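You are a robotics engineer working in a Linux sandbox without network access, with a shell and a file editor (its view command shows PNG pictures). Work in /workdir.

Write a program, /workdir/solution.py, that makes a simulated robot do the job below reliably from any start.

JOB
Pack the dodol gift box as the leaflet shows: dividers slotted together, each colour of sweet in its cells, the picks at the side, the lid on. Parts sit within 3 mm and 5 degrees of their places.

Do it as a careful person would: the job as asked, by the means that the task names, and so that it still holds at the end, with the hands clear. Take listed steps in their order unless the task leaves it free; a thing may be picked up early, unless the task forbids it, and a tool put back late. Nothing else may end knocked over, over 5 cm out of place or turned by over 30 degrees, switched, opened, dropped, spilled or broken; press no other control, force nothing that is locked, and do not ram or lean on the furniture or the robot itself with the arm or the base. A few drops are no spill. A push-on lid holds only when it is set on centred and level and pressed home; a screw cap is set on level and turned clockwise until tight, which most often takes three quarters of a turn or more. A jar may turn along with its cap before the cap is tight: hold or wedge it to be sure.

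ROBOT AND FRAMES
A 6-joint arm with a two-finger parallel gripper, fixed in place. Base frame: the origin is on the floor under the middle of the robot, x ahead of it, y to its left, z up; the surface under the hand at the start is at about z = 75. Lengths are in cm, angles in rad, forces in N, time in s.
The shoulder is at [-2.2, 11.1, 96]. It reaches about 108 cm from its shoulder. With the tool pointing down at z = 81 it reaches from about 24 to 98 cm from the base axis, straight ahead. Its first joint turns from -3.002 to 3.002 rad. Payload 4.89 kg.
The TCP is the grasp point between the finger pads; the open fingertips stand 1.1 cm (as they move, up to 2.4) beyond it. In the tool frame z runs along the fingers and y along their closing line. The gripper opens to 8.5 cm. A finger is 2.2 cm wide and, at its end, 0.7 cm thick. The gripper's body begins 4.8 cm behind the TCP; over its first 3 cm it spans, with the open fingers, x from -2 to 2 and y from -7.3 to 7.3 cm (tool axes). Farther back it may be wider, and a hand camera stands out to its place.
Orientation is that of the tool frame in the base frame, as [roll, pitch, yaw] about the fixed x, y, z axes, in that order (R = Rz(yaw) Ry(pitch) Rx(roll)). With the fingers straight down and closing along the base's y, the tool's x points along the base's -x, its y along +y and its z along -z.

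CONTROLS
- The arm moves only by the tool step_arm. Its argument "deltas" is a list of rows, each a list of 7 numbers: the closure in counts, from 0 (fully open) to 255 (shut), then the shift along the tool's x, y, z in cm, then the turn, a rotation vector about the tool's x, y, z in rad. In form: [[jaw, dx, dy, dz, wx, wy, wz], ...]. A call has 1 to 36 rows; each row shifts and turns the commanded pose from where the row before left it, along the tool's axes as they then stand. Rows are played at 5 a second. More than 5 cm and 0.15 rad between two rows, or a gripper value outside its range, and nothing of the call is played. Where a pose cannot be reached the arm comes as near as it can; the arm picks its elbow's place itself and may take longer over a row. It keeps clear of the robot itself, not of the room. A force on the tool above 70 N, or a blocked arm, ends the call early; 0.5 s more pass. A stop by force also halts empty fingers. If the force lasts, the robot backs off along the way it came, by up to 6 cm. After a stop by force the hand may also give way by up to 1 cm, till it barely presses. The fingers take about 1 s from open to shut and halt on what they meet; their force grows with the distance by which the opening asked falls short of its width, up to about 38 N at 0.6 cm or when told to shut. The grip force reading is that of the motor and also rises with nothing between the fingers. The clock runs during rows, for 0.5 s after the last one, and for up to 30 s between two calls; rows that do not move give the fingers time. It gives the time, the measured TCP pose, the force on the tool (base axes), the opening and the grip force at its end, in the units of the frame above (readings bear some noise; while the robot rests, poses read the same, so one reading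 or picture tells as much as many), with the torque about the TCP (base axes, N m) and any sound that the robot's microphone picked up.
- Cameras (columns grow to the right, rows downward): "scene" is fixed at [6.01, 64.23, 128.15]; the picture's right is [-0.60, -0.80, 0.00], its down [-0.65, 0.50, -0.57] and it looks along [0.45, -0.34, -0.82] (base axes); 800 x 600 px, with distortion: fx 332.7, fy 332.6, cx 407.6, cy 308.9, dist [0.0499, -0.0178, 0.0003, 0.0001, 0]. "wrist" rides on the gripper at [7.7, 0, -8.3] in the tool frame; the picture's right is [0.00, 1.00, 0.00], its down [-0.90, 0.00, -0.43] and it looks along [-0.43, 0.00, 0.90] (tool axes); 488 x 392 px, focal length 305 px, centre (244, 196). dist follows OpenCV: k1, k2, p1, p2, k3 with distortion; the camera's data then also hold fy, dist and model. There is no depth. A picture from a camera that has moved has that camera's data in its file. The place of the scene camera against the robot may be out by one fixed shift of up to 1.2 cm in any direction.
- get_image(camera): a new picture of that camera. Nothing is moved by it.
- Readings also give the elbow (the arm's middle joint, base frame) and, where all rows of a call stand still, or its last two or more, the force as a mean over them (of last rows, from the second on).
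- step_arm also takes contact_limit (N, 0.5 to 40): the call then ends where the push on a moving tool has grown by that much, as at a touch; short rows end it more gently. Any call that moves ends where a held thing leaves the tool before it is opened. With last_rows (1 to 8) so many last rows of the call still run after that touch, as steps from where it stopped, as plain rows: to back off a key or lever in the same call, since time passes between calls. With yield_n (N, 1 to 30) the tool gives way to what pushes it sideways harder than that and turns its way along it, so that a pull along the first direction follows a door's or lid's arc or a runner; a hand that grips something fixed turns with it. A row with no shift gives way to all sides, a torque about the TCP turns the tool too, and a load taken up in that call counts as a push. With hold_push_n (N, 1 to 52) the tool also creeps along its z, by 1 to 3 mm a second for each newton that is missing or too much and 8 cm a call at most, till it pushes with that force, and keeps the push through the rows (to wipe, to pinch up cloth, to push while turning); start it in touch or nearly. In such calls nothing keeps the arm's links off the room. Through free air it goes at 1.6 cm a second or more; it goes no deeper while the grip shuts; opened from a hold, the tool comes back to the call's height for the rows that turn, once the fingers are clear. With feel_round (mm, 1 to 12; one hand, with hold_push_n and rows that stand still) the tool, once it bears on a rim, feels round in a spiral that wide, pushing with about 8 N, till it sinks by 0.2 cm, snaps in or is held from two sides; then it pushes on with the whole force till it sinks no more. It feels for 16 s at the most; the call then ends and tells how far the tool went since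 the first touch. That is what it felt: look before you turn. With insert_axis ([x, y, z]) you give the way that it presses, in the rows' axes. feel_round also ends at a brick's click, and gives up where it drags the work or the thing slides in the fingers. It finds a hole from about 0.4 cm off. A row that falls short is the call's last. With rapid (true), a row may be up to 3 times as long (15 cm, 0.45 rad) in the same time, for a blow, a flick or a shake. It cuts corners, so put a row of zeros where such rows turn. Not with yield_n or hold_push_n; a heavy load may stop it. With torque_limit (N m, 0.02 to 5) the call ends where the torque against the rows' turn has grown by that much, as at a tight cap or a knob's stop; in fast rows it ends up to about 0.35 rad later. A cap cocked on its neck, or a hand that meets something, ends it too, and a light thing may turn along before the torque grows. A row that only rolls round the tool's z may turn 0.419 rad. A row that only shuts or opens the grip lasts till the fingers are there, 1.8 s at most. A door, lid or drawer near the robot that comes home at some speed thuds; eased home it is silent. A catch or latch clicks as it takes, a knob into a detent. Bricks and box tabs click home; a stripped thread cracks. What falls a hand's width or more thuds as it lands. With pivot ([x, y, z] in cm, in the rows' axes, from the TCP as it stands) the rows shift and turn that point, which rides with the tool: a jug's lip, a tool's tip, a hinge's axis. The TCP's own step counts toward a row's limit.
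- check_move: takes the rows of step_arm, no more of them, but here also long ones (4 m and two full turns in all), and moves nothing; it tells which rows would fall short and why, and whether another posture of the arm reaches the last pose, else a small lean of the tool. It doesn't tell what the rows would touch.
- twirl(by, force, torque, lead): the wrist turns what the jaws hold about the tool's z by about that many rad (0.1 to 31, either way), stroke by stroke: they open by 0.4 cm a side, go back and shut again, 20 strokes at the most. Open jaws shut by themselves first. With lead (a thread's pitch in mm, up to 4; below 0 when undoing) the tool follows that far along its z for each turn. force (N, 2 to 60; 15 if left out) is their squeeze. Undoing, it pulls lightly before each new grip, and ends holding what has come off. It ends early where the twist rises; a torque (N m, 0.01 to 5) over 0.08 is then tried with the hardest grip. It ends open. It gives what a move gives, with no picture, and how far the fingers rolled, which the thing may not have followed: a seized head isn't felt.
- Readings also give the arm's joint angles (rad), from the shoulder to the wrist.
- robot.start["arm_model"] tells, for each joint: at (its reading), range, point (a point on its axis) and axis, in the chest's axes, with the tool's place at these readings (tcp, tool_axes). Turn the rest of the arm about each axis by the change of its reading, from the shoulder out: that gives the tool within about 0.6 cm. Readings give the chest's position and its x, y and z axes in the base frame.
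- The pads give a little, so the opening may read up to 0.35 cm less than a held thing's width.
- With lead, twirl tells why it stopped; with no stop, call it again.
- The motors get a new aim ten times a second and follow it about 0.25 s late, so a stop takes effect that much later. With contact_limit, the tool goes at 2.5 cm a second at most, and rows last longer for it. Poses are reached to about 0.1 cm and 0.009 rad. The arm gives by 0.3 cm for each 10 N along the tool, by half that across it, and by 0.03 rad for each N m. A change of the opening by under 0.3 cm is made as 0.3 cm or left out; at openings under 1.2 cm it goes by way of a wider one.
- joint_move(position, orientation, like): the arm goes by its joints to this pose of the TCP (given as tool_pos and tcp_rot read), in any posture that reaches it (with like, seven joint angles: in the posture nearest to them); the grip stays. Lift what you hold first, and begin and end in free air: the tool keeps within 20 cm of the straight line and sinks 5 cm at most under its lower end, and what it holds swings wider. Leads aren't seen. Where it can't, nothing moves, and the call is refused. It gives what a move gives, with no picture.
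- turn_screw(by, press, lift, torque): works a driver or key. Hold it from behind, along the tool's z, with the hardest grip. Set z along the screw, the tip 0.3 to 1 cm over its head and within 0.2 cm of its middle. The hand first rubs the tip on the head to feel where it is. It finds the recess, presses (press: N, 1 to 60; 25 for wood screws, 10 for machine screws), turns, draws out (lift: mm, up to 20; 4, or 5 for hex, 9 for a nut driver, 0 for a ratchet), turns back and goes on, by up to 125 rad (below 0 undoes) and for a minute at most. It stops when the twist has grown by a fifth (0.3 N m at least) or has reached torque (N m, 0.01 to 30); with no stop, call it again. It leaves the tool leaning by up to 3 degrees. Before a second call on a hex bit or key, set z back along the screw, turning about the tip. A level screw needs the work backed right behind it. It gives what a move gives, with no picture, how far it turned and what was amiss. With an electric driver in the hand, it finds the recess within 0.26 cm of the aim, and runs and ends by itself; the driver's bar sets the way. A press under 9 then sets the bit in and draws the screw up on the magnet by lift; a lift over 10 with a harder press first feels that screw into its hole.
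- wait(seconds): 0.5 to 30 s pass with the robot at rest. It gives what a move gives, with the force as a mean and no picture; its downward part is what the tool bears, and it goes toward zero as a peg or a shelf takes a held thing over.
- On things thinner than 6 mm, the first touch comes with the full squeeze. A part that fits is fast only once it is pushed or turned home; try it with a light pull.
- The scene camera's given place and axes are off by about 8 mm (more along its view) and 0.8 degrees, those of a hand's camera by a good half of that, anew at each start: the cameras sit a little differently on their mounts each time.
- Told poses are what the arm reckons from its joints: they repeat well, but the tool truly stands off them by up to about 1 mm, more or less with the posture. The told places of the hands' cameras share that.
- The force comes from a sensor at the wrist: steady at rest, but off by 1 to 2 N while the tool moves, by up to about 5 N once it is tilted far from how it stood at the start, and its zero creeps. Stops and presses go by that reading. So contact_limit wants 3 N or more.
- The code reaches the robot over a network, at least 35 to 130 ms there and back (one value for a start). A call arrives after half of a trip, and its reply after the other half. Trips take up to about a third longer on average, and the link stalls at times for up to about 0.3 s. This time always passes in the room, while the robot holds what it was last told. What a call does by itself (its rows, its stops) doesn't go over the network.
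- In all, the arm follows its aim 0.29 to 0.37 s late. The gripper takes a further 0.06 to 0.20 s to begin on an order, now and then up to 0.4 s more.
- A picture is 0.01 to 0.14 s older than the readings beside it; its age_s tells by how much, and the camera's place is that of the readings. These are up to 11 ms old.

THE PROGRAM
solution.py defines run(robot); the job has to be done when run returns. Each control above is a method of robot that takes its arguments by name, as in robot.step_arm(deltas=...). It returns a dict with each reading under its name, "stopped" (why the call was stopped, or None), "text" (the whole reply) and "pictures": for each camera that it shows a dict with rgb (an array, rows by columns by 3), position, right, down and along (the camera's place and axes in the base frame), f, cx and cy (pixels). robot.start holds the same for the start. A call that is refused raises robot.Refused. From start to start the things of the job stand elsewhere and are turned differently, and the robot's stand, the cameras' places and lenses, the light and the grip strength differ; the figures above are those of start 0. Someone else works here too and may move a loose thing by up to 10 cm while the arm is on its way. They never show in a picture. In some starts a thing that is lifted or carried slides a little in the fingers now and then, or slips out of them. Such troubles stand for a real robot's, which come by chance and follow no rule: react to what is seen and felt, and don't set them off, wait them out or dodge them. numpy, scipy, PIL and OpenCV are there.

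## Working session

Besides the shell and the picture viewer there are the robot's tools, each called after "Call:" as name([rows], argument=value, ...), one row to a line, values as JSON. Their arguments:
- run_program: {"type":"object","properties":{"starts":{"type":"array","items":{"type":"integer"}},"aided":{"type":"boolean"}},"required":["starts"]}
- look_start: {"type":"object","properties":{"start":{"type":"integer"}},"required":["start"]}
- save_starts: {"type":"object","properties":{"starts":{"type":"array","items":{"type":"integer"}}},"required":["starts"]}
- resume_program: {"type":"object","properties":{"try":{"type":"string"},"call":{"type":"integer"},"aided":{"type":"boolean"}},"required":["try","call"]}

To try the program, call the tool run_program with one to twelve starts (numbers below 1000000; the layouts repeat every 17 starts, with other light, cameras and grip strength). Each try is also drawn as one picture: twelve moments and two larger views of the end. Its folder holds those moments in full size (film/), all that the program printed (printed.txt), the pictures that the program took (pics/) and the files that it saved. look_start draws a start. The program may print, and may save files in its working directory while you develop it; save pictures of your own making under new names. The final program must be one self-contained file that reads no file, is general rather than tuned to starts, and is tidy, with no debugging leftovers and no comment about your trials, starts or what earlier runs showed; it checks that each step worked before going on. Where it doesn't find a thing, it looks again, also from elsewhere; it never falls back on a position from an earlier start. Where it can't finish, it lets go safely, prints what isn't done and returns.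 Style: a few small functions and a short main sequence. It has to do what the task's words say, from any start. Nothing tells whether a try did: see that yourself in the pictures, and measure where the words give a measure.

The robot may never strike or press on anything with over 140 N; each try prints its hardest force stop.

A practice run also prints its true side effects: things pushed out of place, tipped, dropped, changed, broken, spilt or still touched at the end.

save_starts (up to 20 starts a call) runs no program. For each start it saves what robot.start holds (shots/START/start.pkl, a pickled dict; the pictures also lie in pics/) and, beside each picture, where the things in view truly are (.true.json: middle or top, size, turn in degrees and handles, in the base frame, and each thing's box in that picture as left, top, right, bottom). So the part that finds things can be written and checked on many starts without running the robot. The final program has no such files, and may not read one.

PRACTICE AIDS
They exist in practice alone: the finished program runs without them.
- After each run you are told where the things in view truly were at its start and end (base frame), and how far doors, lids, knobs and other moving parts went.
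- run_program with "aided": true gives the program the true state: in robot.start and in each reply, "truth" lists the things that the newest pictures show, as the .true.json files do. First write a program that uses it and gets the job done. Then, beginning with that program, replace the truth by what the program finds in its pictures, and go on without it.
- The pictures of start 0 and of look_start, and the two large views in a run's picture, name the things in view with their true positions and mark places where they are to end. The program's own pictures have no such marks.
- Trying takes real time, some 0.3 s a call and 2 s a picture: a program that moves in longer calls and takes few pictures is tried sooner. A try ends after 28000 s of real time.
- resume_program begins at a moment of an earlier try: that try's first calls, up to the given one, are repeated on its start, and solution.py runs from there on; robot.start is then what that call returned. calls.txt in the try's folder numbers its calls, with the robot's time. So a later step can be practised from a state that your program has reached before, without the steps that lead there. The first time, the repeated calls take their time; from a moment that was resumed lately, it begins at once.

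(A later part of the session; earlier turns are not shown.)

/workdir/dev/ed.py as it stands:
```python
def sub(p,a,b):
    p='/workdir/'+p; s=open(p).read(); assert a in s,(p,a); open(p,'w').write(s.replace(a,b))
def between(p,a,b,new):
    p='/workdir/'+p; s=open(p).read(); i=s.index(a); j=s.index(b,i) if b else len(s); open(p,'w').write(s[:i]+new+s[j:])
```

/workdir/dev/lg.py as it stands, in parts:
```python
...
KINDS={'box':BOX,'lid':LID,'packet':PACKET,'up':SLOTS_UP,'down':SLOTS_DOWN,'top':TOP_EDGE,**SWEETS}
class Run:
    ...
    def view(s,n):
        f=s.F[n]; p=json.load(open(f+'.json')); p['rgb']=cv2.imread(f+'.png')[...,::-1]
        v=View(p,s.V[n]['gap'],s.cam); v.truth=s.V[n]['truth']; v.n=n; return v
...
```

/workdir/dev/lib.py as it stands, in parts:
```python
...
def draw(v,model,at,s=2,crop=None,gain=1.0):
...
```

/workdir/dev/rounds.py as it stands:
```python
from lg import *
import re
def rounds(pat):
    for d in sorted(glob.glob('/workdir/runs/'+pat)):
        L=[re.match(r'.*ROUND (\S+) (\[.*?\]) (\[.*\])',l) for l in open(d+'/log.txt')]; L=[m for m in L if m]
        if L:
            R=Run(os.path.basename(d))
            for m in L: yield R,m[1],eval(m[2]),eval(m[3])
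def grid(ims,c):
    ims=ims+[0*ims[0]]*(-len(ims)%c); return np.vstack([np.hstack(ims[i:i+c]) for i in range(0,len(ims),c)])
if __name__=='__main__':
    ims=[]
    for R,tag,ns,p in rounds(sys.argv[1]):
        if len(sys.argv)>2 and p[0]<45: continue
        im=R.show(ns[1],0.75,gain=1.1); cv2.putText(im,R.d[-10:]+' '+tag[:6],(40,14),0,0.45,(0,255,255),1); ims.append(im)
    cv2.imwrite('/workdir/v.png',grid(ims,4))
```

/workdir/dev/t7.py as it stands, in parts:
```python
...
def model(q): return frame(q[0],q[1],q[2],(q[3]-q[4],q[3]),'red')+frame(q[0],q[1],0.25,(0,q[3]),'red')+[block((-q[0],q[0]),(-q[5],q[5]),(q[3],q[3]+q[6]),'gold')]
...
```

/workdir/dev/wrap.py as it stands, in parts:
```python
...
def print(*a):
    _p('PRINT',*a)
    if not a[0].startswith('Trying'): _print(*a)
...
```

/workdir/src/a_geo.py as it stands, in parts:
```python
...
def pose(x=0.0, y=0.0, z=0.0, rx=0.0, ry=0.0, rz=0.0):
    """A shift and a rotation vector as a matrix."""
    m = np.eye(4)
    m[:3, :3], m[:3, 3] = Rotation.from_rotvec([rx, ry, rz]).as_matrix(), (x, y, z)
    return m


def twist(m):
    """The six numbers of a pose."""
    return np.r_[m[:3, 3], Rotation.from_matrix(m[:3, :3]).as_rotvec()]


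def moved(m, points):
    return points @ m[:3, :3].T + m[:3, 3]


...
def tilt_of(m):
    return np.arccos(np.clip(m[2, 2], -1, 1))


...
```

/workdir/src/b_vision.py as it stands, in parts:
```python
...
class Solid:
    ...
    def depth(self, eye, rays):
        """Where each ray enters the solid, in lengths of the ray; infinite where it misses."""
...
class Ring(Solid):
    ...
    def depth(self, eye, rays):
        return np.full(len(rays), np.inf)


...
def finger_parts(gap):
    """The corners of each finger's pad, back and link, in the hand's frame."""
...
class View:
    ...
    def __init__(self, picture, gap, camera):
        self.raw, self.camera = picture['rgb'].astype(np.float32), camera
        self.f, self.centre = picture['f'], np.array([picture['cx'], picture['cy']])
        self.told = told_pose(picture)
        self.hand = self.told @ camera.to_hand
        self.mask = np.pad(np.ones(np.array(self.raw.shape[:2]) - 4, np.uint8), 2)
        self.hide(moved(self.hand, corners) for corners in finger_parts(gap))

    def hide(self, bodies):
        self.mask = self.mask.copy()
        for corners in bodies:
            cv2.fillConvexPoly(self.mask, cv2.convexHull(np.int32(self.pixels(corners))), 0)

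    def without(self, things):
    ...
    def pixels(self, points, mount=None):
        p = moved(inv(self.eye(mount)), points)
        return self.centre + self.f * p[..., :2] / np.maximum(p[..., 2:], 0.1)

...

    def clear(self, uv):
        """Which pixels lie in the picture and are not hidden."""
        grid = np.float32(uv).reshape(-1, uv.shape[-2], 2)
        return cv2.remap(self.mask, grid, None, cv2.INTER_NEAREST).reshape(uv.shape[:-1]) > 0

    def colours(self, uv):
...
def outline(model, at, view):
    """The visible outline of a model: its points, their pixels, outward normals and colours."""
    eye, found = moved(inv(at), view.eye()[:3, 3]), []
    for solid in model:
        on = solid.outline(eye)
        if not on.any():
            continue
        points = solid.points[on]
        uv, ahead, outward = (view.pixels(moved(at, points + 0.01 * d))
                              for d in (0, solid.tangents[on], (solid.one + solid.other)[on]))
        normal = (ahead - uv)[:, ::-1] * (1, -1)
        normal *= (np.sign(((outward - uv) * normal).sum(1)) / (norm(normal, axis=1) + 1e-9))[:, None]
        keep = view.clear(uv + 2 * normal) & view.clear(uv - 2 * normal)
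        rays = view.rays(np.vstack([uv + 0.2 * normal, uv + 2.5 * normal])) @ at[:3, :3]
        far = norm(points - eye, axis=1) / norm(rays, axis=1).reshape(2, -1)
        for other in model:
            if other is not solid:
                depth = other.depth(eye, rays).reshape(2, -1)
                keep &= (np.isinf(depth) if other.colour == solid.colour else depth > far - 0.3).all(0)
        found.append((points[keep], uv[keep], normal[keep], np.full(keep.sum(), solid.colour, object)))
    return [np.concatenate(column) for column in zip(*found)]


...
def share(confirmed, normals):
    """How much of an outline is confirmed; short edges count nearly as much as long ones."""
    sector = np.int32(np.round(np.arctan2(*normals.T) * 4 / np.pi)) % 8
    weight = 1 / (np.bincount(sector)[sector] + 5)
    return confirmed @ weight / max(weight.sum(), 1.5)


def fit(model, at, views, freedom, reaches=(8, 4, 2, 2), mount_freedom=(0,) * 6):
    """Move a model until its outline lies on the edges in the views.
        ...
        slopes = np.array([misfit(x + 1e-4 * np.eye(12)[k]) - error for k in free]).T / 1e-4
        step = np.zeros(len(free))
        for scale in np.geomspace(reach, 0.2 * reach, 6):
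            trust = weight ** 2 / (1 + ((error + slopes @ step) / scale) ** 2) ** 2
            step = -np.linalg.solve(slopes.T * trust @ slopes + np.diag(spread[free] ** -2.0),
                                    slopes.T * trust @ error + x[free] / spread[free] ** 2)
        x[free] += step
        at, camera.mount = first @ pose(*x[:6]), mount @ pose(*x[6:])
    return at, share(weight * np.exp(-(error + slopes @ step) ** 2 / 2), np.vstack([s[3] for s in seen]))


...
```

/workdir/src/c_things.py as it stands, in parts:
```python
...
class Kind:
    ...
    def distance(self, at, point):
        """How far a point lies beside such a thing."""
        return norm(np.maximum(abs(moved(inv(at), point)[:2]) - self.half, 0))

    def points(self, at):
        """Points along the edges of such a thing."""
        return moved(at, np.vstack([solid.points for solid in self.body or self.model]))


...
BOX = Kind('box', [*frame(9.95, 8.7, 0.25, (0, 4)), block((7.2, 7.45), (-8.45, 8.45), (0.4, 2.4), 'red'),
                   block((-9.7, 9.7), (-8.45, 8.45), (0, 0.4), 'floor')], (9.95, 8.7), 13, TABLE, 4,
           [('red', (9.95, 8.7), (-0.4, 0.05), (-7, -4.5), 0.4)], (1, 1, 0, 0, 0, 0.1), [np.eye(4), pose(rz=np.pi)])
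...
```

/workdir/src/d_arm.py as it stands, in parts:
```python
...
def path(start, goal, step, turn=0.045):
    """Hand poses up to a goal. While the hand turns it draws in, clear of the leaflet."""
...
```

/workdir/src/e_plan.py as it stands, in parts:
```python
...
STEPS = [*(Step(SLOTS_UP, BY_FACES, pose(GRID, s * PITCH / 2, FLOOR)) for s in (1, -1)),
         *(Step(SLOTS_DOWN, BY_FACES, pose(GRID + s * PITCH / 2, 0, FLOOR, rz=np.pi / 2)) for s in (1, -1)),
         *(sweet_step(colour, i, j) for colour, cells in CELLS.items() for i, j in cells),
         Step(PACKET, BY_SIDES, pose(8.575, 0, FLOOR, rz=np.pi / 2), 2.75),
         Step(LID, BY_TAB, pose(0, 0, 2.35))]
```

View /workdir/v1.png

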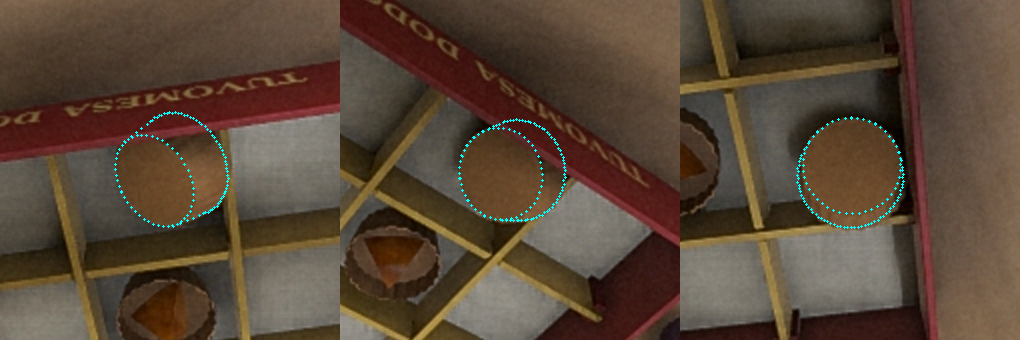

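View /workdir/v2.png

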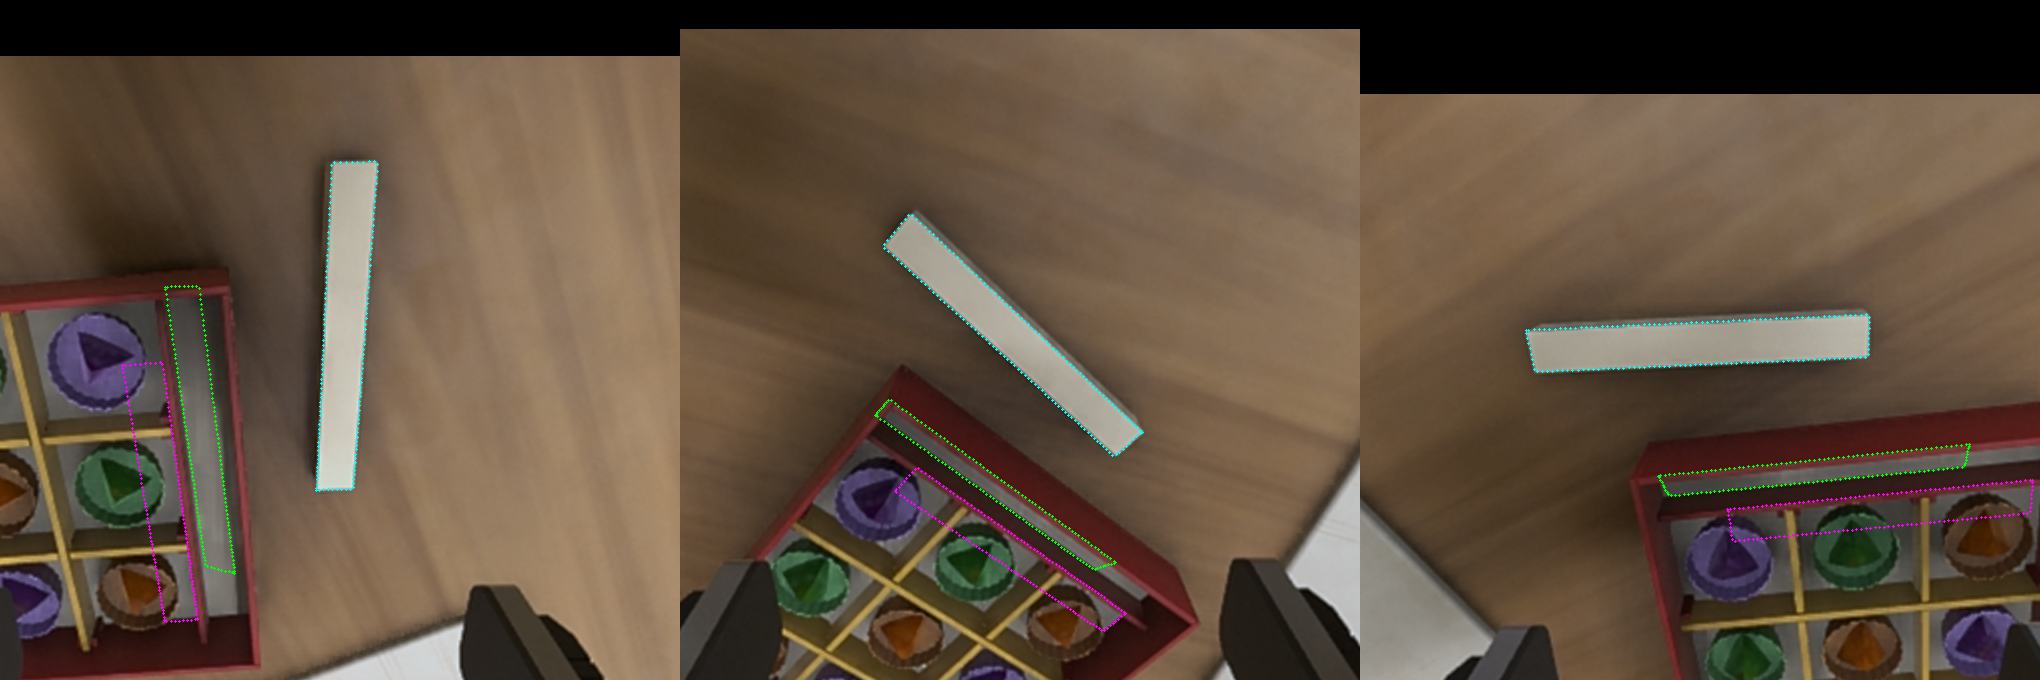

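View /workdir/v3.png

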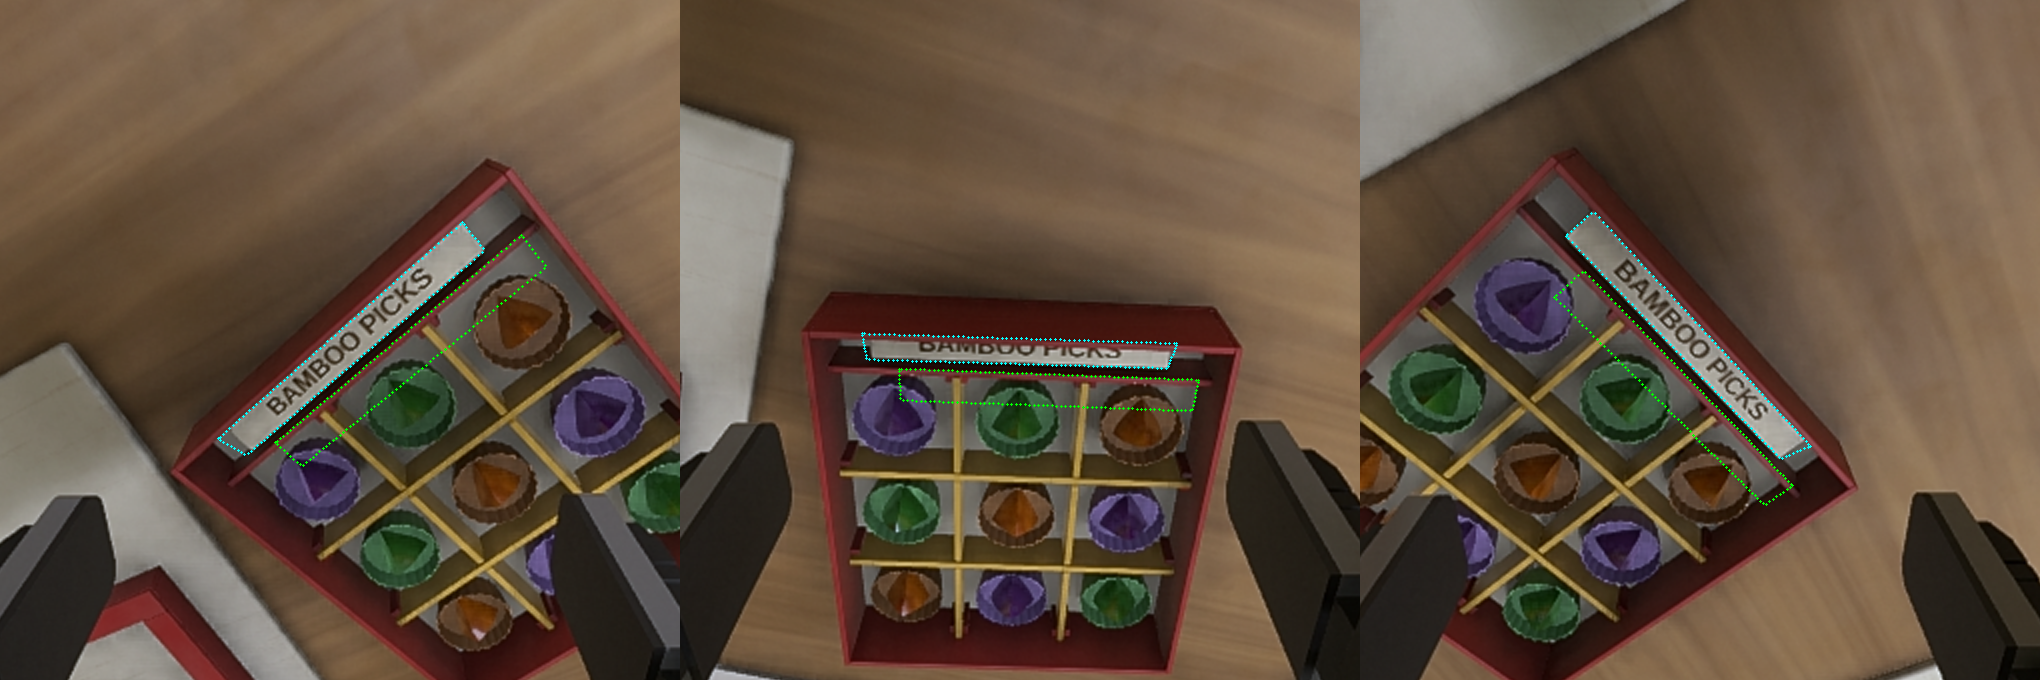

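```bash
cd /workdir && cat dev/sh.sh; sh dev/sh.sh 026_start6 505 580 | cut -c1-230 | head -60; echo; grep -n "MISHAP\|calib" runs/026_start15/log.txt | head -12 | cut -c1-200;  grep -n "calib" runs/026_*/log.txt runs/023_*/log.txt | cut -c1-150
```

```text
#!/bin/sh
# sh.sh run_start from to [exclude regex]
awk -v a=$2 -v b=$3 '{n=substr($1,2,length($1)-2)+0; if(n>=a && n<=b) print}' /workdir/runs/$1/log.txt | grep -v -E "${4:-XXXX}" | sed 's/divider with slots/div/; s/the force on the tool changed by as much a*/force/' | cut -c1-180
[505]   fit track_box box [499, 502, 505] 0.86 moved (-0.00 0.01 0.00 | 0.0 0.0 -0.0)
[505] examine brown lead 76.6,28.1,0.4 y-104 t0 0.00 [499, 502, 505]: 76.6,28.0,0.4 y140 t1 0.78 <err 0.19 0.01 -0.03 y19 t0>; 70.4,30.0,2.8 y177 t140 0.61 <err 0.24 0.05 -0.03 y-2
[505] error brown #5 0.71 sure 0.78 (0.03 0.00 -0.03 | -0.6 0.2 3.5)<true 0.01 0.00 z76.9 turn 3 t0>
[505] work_on ======= #6 brown t 948.9
[514]   fit track_box box [508, 511, 514] 0.88 moved (0.02 0.00 0.00 | 0.0 0.0 0.0)
[514] examine brown lead 70.4,30.0,2.9 y178 t140 0.54 [508, 511, 514]: 70.4,30.0,2.7 y-171 t141 0.62 <err 0.29 0.03 -0.14 y-25 t141>
[515] choose_grip CUP hand 69.5,30.6,4.0 y-96 t22 open 5.17 held (0.38 -0.00 -1.58 | 114.7 -88.0 -48.6) room 0.42
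[520] grip 3.10 gap 4.16 18.5N
[520] MISHAP in pick the fingers missed the brown sweet
[520] PRINT Trying again: the fingers missed the brown sweet.
[520] recover 
[523] work_on ======= #6 brown t 992.3
[533]   fit track_box box [527, 530, 533] 0.87 moved (-1.04 0.33 0.00 | 0.0 0.0 7.0)
[533] examine brown lead 70.4,30.0,2.7 y-171 t141 0.00 [527, 530, 533]: 70.6,29.9,2.7 y-92 t142 0.59 <err 0.26 0.03 -0.15 y-24 t141>
[534] choose_grip CUP hand 69.9,30.6,3.8 y-99 t18 open 5.10 held (0.47 -0.00 -1.24 | 166.9 -0.0 -67.4) room 0.44
[539] grip 3.10 gap 4.24 19.9N
[539] MISHAP in pick the fingers missed the brown sweet
[539] PRINT Trying again: the fingers missed the brown sweet.
[539] recover 
[542] work_on ======= #6 brown t 1034.5
[552]   fit track_box box [546, 549, 552] 0.89 moved (0.38 0.05 0.00 | 0.0 0.0 -2.5)
[552] examine brown lead 70.6,29.9,2.7 y-92 t142 0.00 [546, 549, 552]: 70.6,29.8,2.8 y-94 t143 0.60 <err 0.20 0.01 -0.13 y-24 t141>
[553] choose_grip CUP hand 69.9,30.4,3.8 y-94 t22 open 5.09 held (0.38 -0.00 -1.28 | 163.6 -10.7 -67.1) room 0.40
[558] grip 3.10 gap 4.24 19.7N
[558] MISHAP in pick the fingers missed the brown sweet
[558] PRINT Trying again: the fingers missed the brown sweet.
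[558] recover 
[561] work_on ======= #6 brown t 1077.3
[571]   fit track_box box [565, 568, 571] 0.87 moved (-0.72 0.37 0.00 | 0.0 0.0 4.7)
[571] examine brown lead 70.6,29.8,2.8 y-94 t143 0.00 [565, 568, 571]: 70.9,29.8,2.8 y-105 t142 0.61 <err 0.26 -0.00 -0.13 y-24 t141>
[572] choose_grip CUP hand 70.2,30.4,3.8 y-101 t18 open 4.91 held (0.36 -0.00 -1.17 | 164.6 -10.8 -64.8) room 0.43
[577] grip 3.10 gap 4.24 19.7N
[577] MISHAP in pick the fingers missed the brown sweet
[577] PRINT Trying again: the fingers missed the brown sweet.
[577] recover 
[580] work_on ======= #6 brown t 1119.2

2:[20]   fit calibrate box [14, 16, 18, 20] 0.51 moved (0.12 0.08 0.00 | 0.0 0.0 -0.7)
3:[20] MISHAP in survey the box could not be measured
7:[42]   fit calibrate box [36, 38, 40, 42] 0.94 moved (0.06 0.09 0.00 | 0.0 0.0 0.4)
52:[147] MISHAP in work_on a move was stopped
80:[215] MISHAP in work_on a move was stopped
94:[239] MISHAP in work_on a move was stopped
199:[490] MISHAP in work_on a move was stopped
209:[509] MISHAP in pick the fingers met something
291:[722] MISHAP in examine it is out of reach
295:[729] MISHAP in examine it is out of reach
299:[736] MISHAP in examine it is out of reach
303:[743] MISHAP in examine it is out of reach
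runs/026_start12/log.txt:2:[20]   fit calibrate box [14, 16, 18, 20] 0.92 moved (-0.46 0.42 0.00 | 0.0 0.0 0.5)
runs/026_start13/log.txt:2:[20]   fit calibrate box [14, 16, 18, 20] 0.57 moved (1.18 0.22 0.00 | 0.0 0.0 0.1)
runs/026_start13/log.txt:7:[42]   fit calibrate box [36, 38, 40, 42] 0.93 moved (0.35 -0.21 0.00 | 0.0 0.0 0.5)
runs/026_start14/log.txt:2:[20]   fit calibrate box [14, 16, 18, 20] 0.92 moved (-0.29 -0.32 0.00 | 0.0 0.0 -0.2)
runs/026_start15/log.txt:2:[20]   fit calibrate box [14, 16, 18, 20] 0.51 moved (0.12 0.08 0.00 | 0.0 0.0 -0.7)
runs/026_start15/log.txt:7:[42]   fit calibrate box [36, 38, 40, 42] 0.94 moved (0.06 0.09 0.00 | 0.0 0.0 0.4)
runs/026_start16/log.txt:2:[20]   fit calibrate box [14, 16, 18, 20] 0.94 moved (0.46 0.39 0.00 | 0.0 0.0 0.1)
runs/026_start3/log.txt:2:[20]   fit calibrate box [14, 16, 18, 20] 0.89 moved (-0.38 -0.39 0.00 | 0.0 0.0 -0.5)
runs/026_start6/log.txt:2:[20]   fit calibrate box [14, 16, 18, 20] 0.93 moved (0.23 0.02 0.00 | 0.0 0.0 -0.3)
runs/026_start8/log.txt:2:[20]   fit calibrate box [14, 16, 18, 20] 0.92 moved (0.29 0.24 0.00 | 0.0 0.0 -0.4)
runs/023_start0/log.txt:2:[20]   fit calibrate box [14, 16, 18, 20] 0.95 moved (-0.46 0.28 0.00 | 0.0 0.0 0.2)
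runs/023_start1/log.txt:2:[20]   fit calibrate box [14, 16, 18, 20] 0.89 moved (-0.19 -0.35 0.00 | 0.0 0.0 0.1)
runs/023_start2/log.txt:2:[20]   fit calibrate box [14, 16, 18, 20] 0.93 moved (-0.37 -0.27 0.00 | 0.0 0.0 0.1)
runs/023_start5/log.txt:2:[20]   fit calibrate box [14, 16, 18, 20] 0.90 moved (0.12 -0.08 0.00 | 0.0 0.0 0.0)
runs/023_start6/log.txt:2:[20]   fit calibrate box [14, 16, 18, 20] 0.93 moved (0.23 0.03 0.00 | 0.0 0.0 -0.2)
runs/023_start9/log.txt:2:[20]   fit calibrate box [14, 16, 18, 20] 0.93 moved (0.23 -0.45 0.00 | 0.0 0.0 -0.0)
```

```bash
cd /workdir && sed -n 515,522p runs/026_start6/calls.txt | cut -c1-330; cd dev; cat > t25.py <<'E'
from rounds import *
R=Run('026_start6')
box=[e for e in R.ev if e['n']==514 and e['name']=='box'][0]['at']; sw=[e for e in R.ev if e['n']==514 and e['by']=='examine'][0]['at']
print('sweet in box',twist(inv(box)@sw)); 
held=pose(0.38,0,-1.58,*np.radians([114.7,-88.0,-48.6])); hand=sw@inv(held); print('hand in box',(inv(box)@hand).round(2))
for s in (1,-1): print(moved(inv(box)@hand,np.array([[0,s*2.6,-2.2],[0,s*1.8,-2.3]])))
pts=np.vstack([BOX.points(box)]+[s.kind.points(box@s.place) for s in STEPS[:4]]); q=moved(inv(hand),pts); q=q[(abs(q[:,0])<1.3)&(abs(q[:,1])<4)&(q[:,2]>-2.6)]; print(q.round(2))
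E
python3 t25.py
```

```text
515 968.6 s check_move
516 976.4 s step_arm
517 977.9 s step_arm
518 980.0 s step_arm
519 982.8 s step_arm
520 988.5 s step_arm
521 989.6 s step_arm
522 991.2 s step_arm
sweet in box [-1.631 -6.433  2.728  2.383 -1.369 -0.907]
hand in box [[ 0.98 -0.17 -0.11 -2.18]
 [ 0.14  0.95 -0.27 -6.92]
 [ 0.15  0.25  0.96  4.18]
 [ 0.    0.    0.    1.  ]]
[[-2.386 -3.841  2.73 ]
 [-2.235 -4.576  2.434]]
[[-1.479 -8.792  1.424]
 [-1.607 -8.003  1.529]]
[[-1.06 -1.6   0.41]
 [-0.67 -1.67  0.36]
 [-0.28 -1.74  0.32]
 [ 0.11 -1.81  0.27]
 [ 0.5  -1.88  0.23]
 [ 0.89 -1.95  0.18]
 [ 1.27 -2.02  0.14]
 [-1.03 -1.36  0.34]
 [-0.64 -1.43  0.29]
 [-0.25 -1.5   0.25]
 [ 0.14 -1.57  0.2 ]
 [ 0.53 -1.64  0.16]
 [ 0.92 -1.71  0.11]]
```

```bash
cd /workdir/dev; cat rounds.py | head -20; cat > t26.py <<'E'
from rounds import *
ims=[]
for r in ('026_start13','026_start15'):
    R=Run(r); e=[e for e in R.ev if e['by']=='calibrate']
    print(r,[twist(q['at']) for q in e], twist(e[0]['init']))
    row=[]
    for k in e[0]['views']:
        v=R.view(k); print(k,[ (t['centre'],t['yaw']) for t in v.truth or [] if t['name'].startswith('red gift')]); row.append(draw(v,BOX.model,e[0]['at'],1))
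    ims.append(np.hstack(row))
cv2.imwrite('../v.png',np.vstack(ims))
E
rm -f ../v.png; python3 t26.py
```

```text
from lg import *
import re
def rounds(pat):
    for d in sorted(glob.glob('/workdir/runs/'+pat)):
        L=[re.match(r'.*ROUND (\S+) (\[.*?\]) (\[.*\])',l) for l in open(d+'/log.txt')]; L=[m for m in L if m]
        if L:
            R=Run(os.path.basename(d))
            for m in L: yield R,m[1],eval(m[2]),eval(m[3])
def grid(ims,c):
    ims=ims+[0*ims[0]]*(-len(ims)%c); return np.vstack([np.hstack(ims[i:i+c]) for i in range(0,len(ims),c)])
if __name__=='__main__':
    ims=[]
    for R,tag,ns,p in rounds(sys.argv[1]):
        if len(sys.argv)>2 and p[0]<45: continue
        im=R.show(ns[1],0.75,gain=1.1); cv2.putText(im,R.d[-10:]+' '+tag[:6],(40,14),0,0.45,(0,255,255),1); ims.append(im)
    cv2.imwrite('/workdir/v.png',grid(ims,4))
026_start13 [array([56.455, 15.943, 75.   ,  0.   ,  0.   ,  3.041]), array([59.548, 15.634, 75.   ,  0.   ,  0.   , -0.092])] [57.652 16.038 75.     0.     0.     3.04 ]
14 [([59.5, 15.7, 77.0], -6.0)]
16 [([59.5, 15.7, 77.0], -6.0)]
18 [([59.5, 15.7, 77.0], -6.0)]
20 [([59.5, 15.7, 77.0], -6.0)]
026_start15 [array([60.376, 20.936, 75.   ,  0.   ,  0.   ,  0.175]), array([59.371, 19.483, 75.   ,  0.   ,  0.   , -1.378])] [60.278 20.836 75.     0.     0.     0.188]
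14 []
16 []
18 []
20 []
```

View /workdir/v.png

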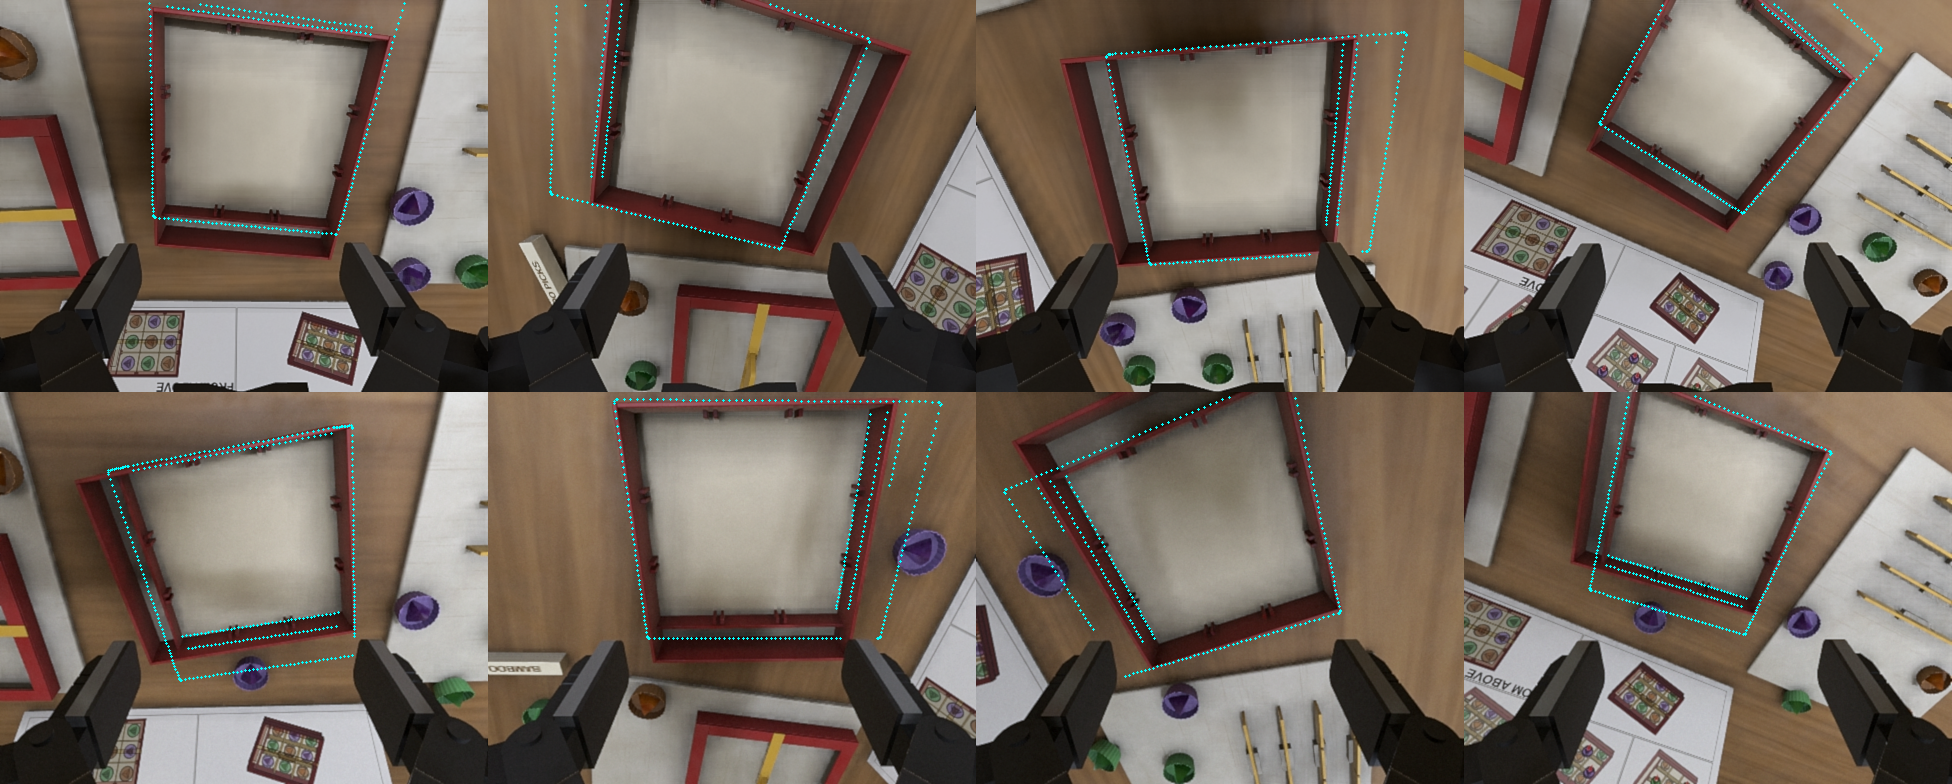

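```bash
cd /workdir
cp -r src src_v2 && PYTHONPATH=dev python3 - <<'E'
from ed import *
p='src/b_vision.py'
sub(p,'''        self.mask = np.pad(np.ones(np.array(self.raw.shape[:2]) - 4, np.uint8), 2)
        self.hide(moved(self.hand, corners) for corners in finger_parts(gap))

    def hide(self, bodies):
        self.mask = self.mask.copy()
        for corners in bodies:
            cv2.fillConvexPoly(self.mask, cv2.convexHull(np.int32(self.pixels(corners))), 0)
''','''        self.free = np.pad(np.full(np.array(self.raw.shape[:2]) - 4, np.inf, np.float32), 2)     # how deep each pixel sees
        self.hide(moved(self.hand, corners) for corners in finger_parts(gap))

    def hide(self, bodies):
        self.free = self.free.copy()
        for corners in bodies:
            cv2.fillConvexPoly(self.free, cv2.convexHull(np.int32(self.pixels(corners))), 0)

    def behind(self, solids, at):
        """This view with what lies behind some solids hidden."""
        view, uv = copy(self), np.indices(self.free.shape)[::-1].reshape(2, -1).T
        eye, rays = moved(inv(at), self.eye()[:3, 3]), self.rays(uv) @ at[:3, :3]
        for solid in solids:
            view.free = np.minimum(view.free, np.float32(solid.depth(eye, rays)).reshape(self.free.shape))
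        return view
''')
sub(p,'''    def clear(self, uv):
        """Which pixels lie in the picture and are not hidden."""
        grid = np.float32(uv).reshape(-1, uv.shape[-2], 2)
        return cv2.remap(self.mask, grid, None, cv2.INTER_NEAREST).reshape(uv.shape[:-1]) > 0
''','''    def clear(self, uv, depth=0):
        """Which pixels lie in the picture and are not hidden up to a depth."""
        grid = np.float32(uv).reshape(-1, uv.shape[-2], 2)
        return cv2.remap(self.free, grid, None, cv2.INTER_NEAREST).reshape(uv.shape[:-1]) > depth
''')
sub(p,'''        keep = view.clear(uv + 2 * normal) & view.clear(uv - 2 * normal)
''','''        deep = np.maximum(moved(inv(view.eye()) @ at, points)[:, 2] - 0.5, 0)
        keep = view.clear(uv + 2 * normal, deep) & view.clear(uv - 2 * normal, deep)
''')
sub(p,'''    """How much of an outline is confirmed; short edges count nearly as much as long ones."""
    sector = np.int32(np.round(np.arctan2(*normals.T) * 4 / np.pi)) % 8
    weight = 1 / (np.bincount(sector)[sector] + 5)
    return confirmed @ weight / max(weight.sum(), 1.5)
''','''    """How much of an outline, given by its normals in each view, is confirmed; short edges count nearly as much as long ones."""
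    sector = np.concatenate([np.int32(np.round(np.arctan2(*n.T) * 4 / np.pi)) % 8 + 8 * k for k, n in enumerate(normals)])
    weight = 1 / (np.bincount(sector)[sector] + 5)
    return confirmed @ weight / max(weight.sum(), 1.5 * len(normals))
''')
sub(p,"np.vstack([s[3] for s in seen]))","[s[3] for s in seen])")
E
cat > dev/t27.py <<'E'
# re-evaluate logged fits with the present code:  t27.py 'RUNS' by names
from rounds import *
import re
pat,by,names=sys.argv[1:4]; occ=len(sys.argv)>4
for d in sorted(glob.glob('/workdir/runs/'+pat)):
    R=Run(os.path.basename(d)); box=None; packed=[]
    for e in R.ev:
        if e['name']=='box': box=e['at'] if e['sure']>.35 else box
        if e['by']!=by or e['name'] not in names.split(','): continue
        V=[R.view(k) for k in e['views']]; K=KINDS[e['name']]
        if occ: V=[v.behind(BOX.model[:5],box) for v in V]
        at,s=fit(K.model,e['at'],V,K.freedom,(3,2,2))
        tn={'lid':'window','packet':'bamboo','up':'slotted','down':'slotted','top':'slotted'}.get(e['name'],e['name']); T=[q for v in V for q in v.truth or [] if q['name'].startswith(tn)]
        def err(at):
            c=moved(at,np.array([0,0,{'lid':2.15,'packet':.8,'up':1,'down':1,'top':1}.get(e['name'],1.5)]))
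            if not T: return 'none'
            q=min(T,key=lambda q:norm(c-q['centre'])); return f"{norm(c-q['centre']):.2f} t{np.degrees(tilt_of(at)):.0f}/{q['tilt']}"
        print(os.path.basename(d)[-7:],e['n'],e['name'],f"inbox {int(BOX.distance(box,at[:3,3])<.5)} old {e['sure']:.2f} {err(e['at'])}  new {s:.2f} {err(at)}",flush=True)
E
cd dev; export OMP_NUM_THREADS=1; time python3 t27.py '026_start[18]*' examine packet occ | awk 'NR%2==0' | head -70
```

```text
start13 1255 packet inbox 0 old 0.97 0.07 t8/13  new 0.97 0.08 t9/13
start13 1305 packet inbox 0 old 0.99 0.11 t0/90  new 0.98 0.11 t0/90
start13 1355 packet inbox 0 old 0.99 0.13 t0/90  new 0.98 0.13 t0/90
start13 1405 packet inbox 0 old 0.98 0.06 t0/90  new 0.98 0.06 t0/90
start13 1455 packet inbox 0 old 0.99 0.09 t1/90  new 0.99 0.09 t1/90
start13 1505 packet inbox 0 old 0.98 0.09 t1/90  new 0.98 0.09 t1/90
start13 1555 packet inbox 0 old 0.99 0.09 t1/90  new 0.99 0.09 t1/90
start13 1605 packet inbox 0 old 0.98 0.15 t1/90  new 0.98 0.15 t1/90
start14 884 packet inbox 0 old 0.98 0.14 t3/0  new 0.93 0.14 t3/0
start14 928 packet inbox 1 old 0.66 2.28 t0/0  new 0.54 2.27 t1/0
start14 947 packet inbox 1 old 0.70 2.28 t1/0  new 0.55 2.27 t1/0
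start14 967 packet inbox 1 old 0.67 2.05 t1/0  new 0.54 2.06 t1/0
start14 987 packet inbox 1 old 0.68 2.36 t1/0  new 0.53 2.35 t1/0
start14 1006 packet inbox 1 old 0.69 2.33 t1/0  new 0.54 2.33 t1/0
start14 1026 packet inbox 1 old 0.70 2.21 t1/0  new 0.55 2.22 t1/0
start14 1047 packet inbox 1 old 0.71 2.25 t0/0  new 0.55 2.26 t0/0
start14 1066 packet inbox 1 old 0.67 2.22 t0/0  new 0.55 2.21 t1/0
start14 1085 packet inbox 1 old 0.67 2.21 t1/0  new 0.53 2.21 t1/0
start14 1104 packet inbox 1 old 0.68 2.25 t0/0  new 0.56 2.29 t0/0
start14 1123 packet inbox 1 old 0.69 2.21 t1/0  new 0.55 2.21 t1/0
start14 1146 packet inbox 1 old 0.69 2.00 t0/0  new 0.57 2.02 t0/0
start14 1166 packet inbox 1 old 0.67 2.32 t0/0  new 0.53 2.31 t0/0
start16 1202 packet inbox 1 old 0.95 0.13 t2/90  new 0.90 0.14 t2/90
start16 1218 packet inbox 1 old 0.96 0.08 t1/90  new 0.94 0.08 t0/90
_start8 1201 packet inbox 0 old 0.97 0.17 t4/4  new 0.96 0.17 t4/4
_start8 1226 packet inbox 1 old 0.81 6.63 t31/180  new 0.57 6.65 t30/180
_start8 1251 packet inbox 0 old 0.69 13.36 t45/180  new 0.56 13.37 t45/180
_start8 1268 packet inbox 0 old 0.72 13.36 t41/180  new 0.57 13.38 t41/180
_start8 1285 packet inbox 0 old 0.69 13.50 t42/180  new 0.55 13.51 t43/180
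_start8 1302 packet inbox 0 old 0.67 10.96 t42/180  new 0.58 10.96 t42/180
_start8 1320 packet inbox 0 old 0.67 9.96 t42/180  new 0.57 9.97 t42/180
_start8 1337 packet inbox 0 old 0.67 11.04 t42/180  new 0.59 11.05 t42/180
_start8 1359 packet inbox 0 old 0.68 12.50 t12/180  new 0.64 12.48 t13/180
_start8 1378 packet inbox 0 old 0.71 12.10 t51/180  new 0.65 12.09 t52/180
_start8 1396 packet inbox 0 old 0.65 12.66 t50/180  new 0.60 12.64 t50/180
_start8 1413 packet inbox 0 old 0.69 11.92 t55/180  new 0.57 11.92 t55/180
_start8 1448 packet inbox 0 old 0.67 11.96 t55/180  new 0.58 11.96 t55/180
real	0m44.776s
user	0m39.756s
sys	0m4.895s
```

```bash
cd /workdir/dev; export OMP_NUM_THREADS=1; (python3 t27.py '02[36]_*' examine,shows packet occ >/dev/null; python3 t27.py '02[36]_*' examine packet occ > o1.txt;  python3 t27.py '02[36]_*' shows packet occ >> o1.txt) & (python3 t27.py '02[36]_*' shows top occ > o2.txt; python3 t27.py '02[356]_*' examine up,down occ > o3.txt); wait; cat > t28.py <<'E'
import sys,re,numpy as np
for f in sys.argv[1:]:
    R=[l.split() for l in open(f)]; R=[r for r in R if 'none' not in r]
    A=np.array([[float(r[4]),float(r[6]),float(r[7]),float(r[10]),float(r[11])] for r in R])
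    for ib in (0,1):
        for name,m in (('true',A[:,2]<.6),('false',A[:,2]>=.6)):
            m=m&(A[:,0]==ib)
            if m.sum(): print(f,'inbox',ib,name,m.sum(),'old',np.percentile(A[m,1],[0,5,25,50,75,95,100]).round(2),'new',np.percentile(A[m,3],[0,5,25,50,75,95,100]).round(2),'err',A[m,2].mean().round(3),A[m,4].mean().round(3))
E
python3 t28.py o1.txt o2.txt o3.txt; grep "start14" o1.txt | tail -8
```

```text
o1.txt inbox 0 true 27 old [0.94 0.97 0.98 0.98 0.99 0.99 0.99] new [0.93 0.95 0.96 0.98 0.98 0.99 0.99] err 0.134 0.133
o1.txt inbox 0 false 24 old [0.65 0.66 0.67 0.68 0.7  0.74 0.76] new [0.52 0.53 0.56 0.58 0.6  0.65 0.67] err 12.132 12.136
o1.txt inbox 1 true 60 old [0.73 0.75 0.78 0.84 0.95 0.97 0.98] new [0.82 0.85 0.89 0.94 0.96 0.98 0.99] err 0.229 0.224
o1.txt inbox 1 false 26 old [0.65 0.65 0.67 0.69 0.78 0.8  0.81] new [0.44 0.45 0.53 0.55 0.61 0.86 0.86] err 3.163 3.094
o2.txt inbox 1 true 126 old [0.75 0.8  0.84 0.88 0.93 0.96 0.97] new [0.77 0.81 0.83 0.86 0.9  0.92 0.93] err 0.126 0.128
o2.txt inbox 1 false 3 old [0.4  0.41 0.45 0.5  0.52 0.55 0.55] new [0.48 0.48 0.5  0.51 0.55 0.59 0.6 ] err 1.73 1.717
o3.txt inbox 0 true 165 old [0.65 0.74 0.8  0.85 0.88 0.91 0.95] new [0.63 0.71 0.79 0.84 0.86 0.88 0.93] err 0.15 0.15
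o3.txt inbox 0 false 44 old [0.58 0.65 0.68 0.7  0.72 0.73 0.75] new [0.53 0.56 0.62 0.64 0.65 0.68 0.69] err 0.99 1.003
o3.txt inbox 1 true 19 old [0.63 0.64 0.85 0.91 0.94 0.95 0.95] new [0.64 0.64 0.82 0.89 0.9  0.92 0.93] err 0.168 0.168
o3.txt inbox 1 false 2 old [0.61 0.61 0.62 0.62 0.62 0.63 0.63] new [0.55 0.55 0.56 0.56 0.56 0.57 0.57] err 5.555 5.555
start14 1026 packet inbox 1 old 0.75 0.33 t16/0  new 0.85 0.40 t15/0
start14 1047 packet inbox 1 old 0.78 0.28 t16/0  new 0.90 0.31 t16/0
start14 1066 packet inbox 1 old 0.76 0.35 t16/0  new 0.82 0.43 t16/0
start14 1085 packet inbox 1 old 0.74 0.23 t14/0  new 0.89 0.35 t14/0
start14 1104 packet inbox 1 old 0.76 0.26 t16/0  new 0.90 0.31 t16/0
start14 1123 packet inbox 1 old 0.73 0.24 t14/0  new 0.89 0.32 t14/0
start14 1146 packet inbox 1 old 0.78 0.29 t16/0  new 0.89 0.33 t16/0
start14 1166 packet inbox 1 old 0.76 0.28 t16/0  new 0.88 0.32 t16/0
```

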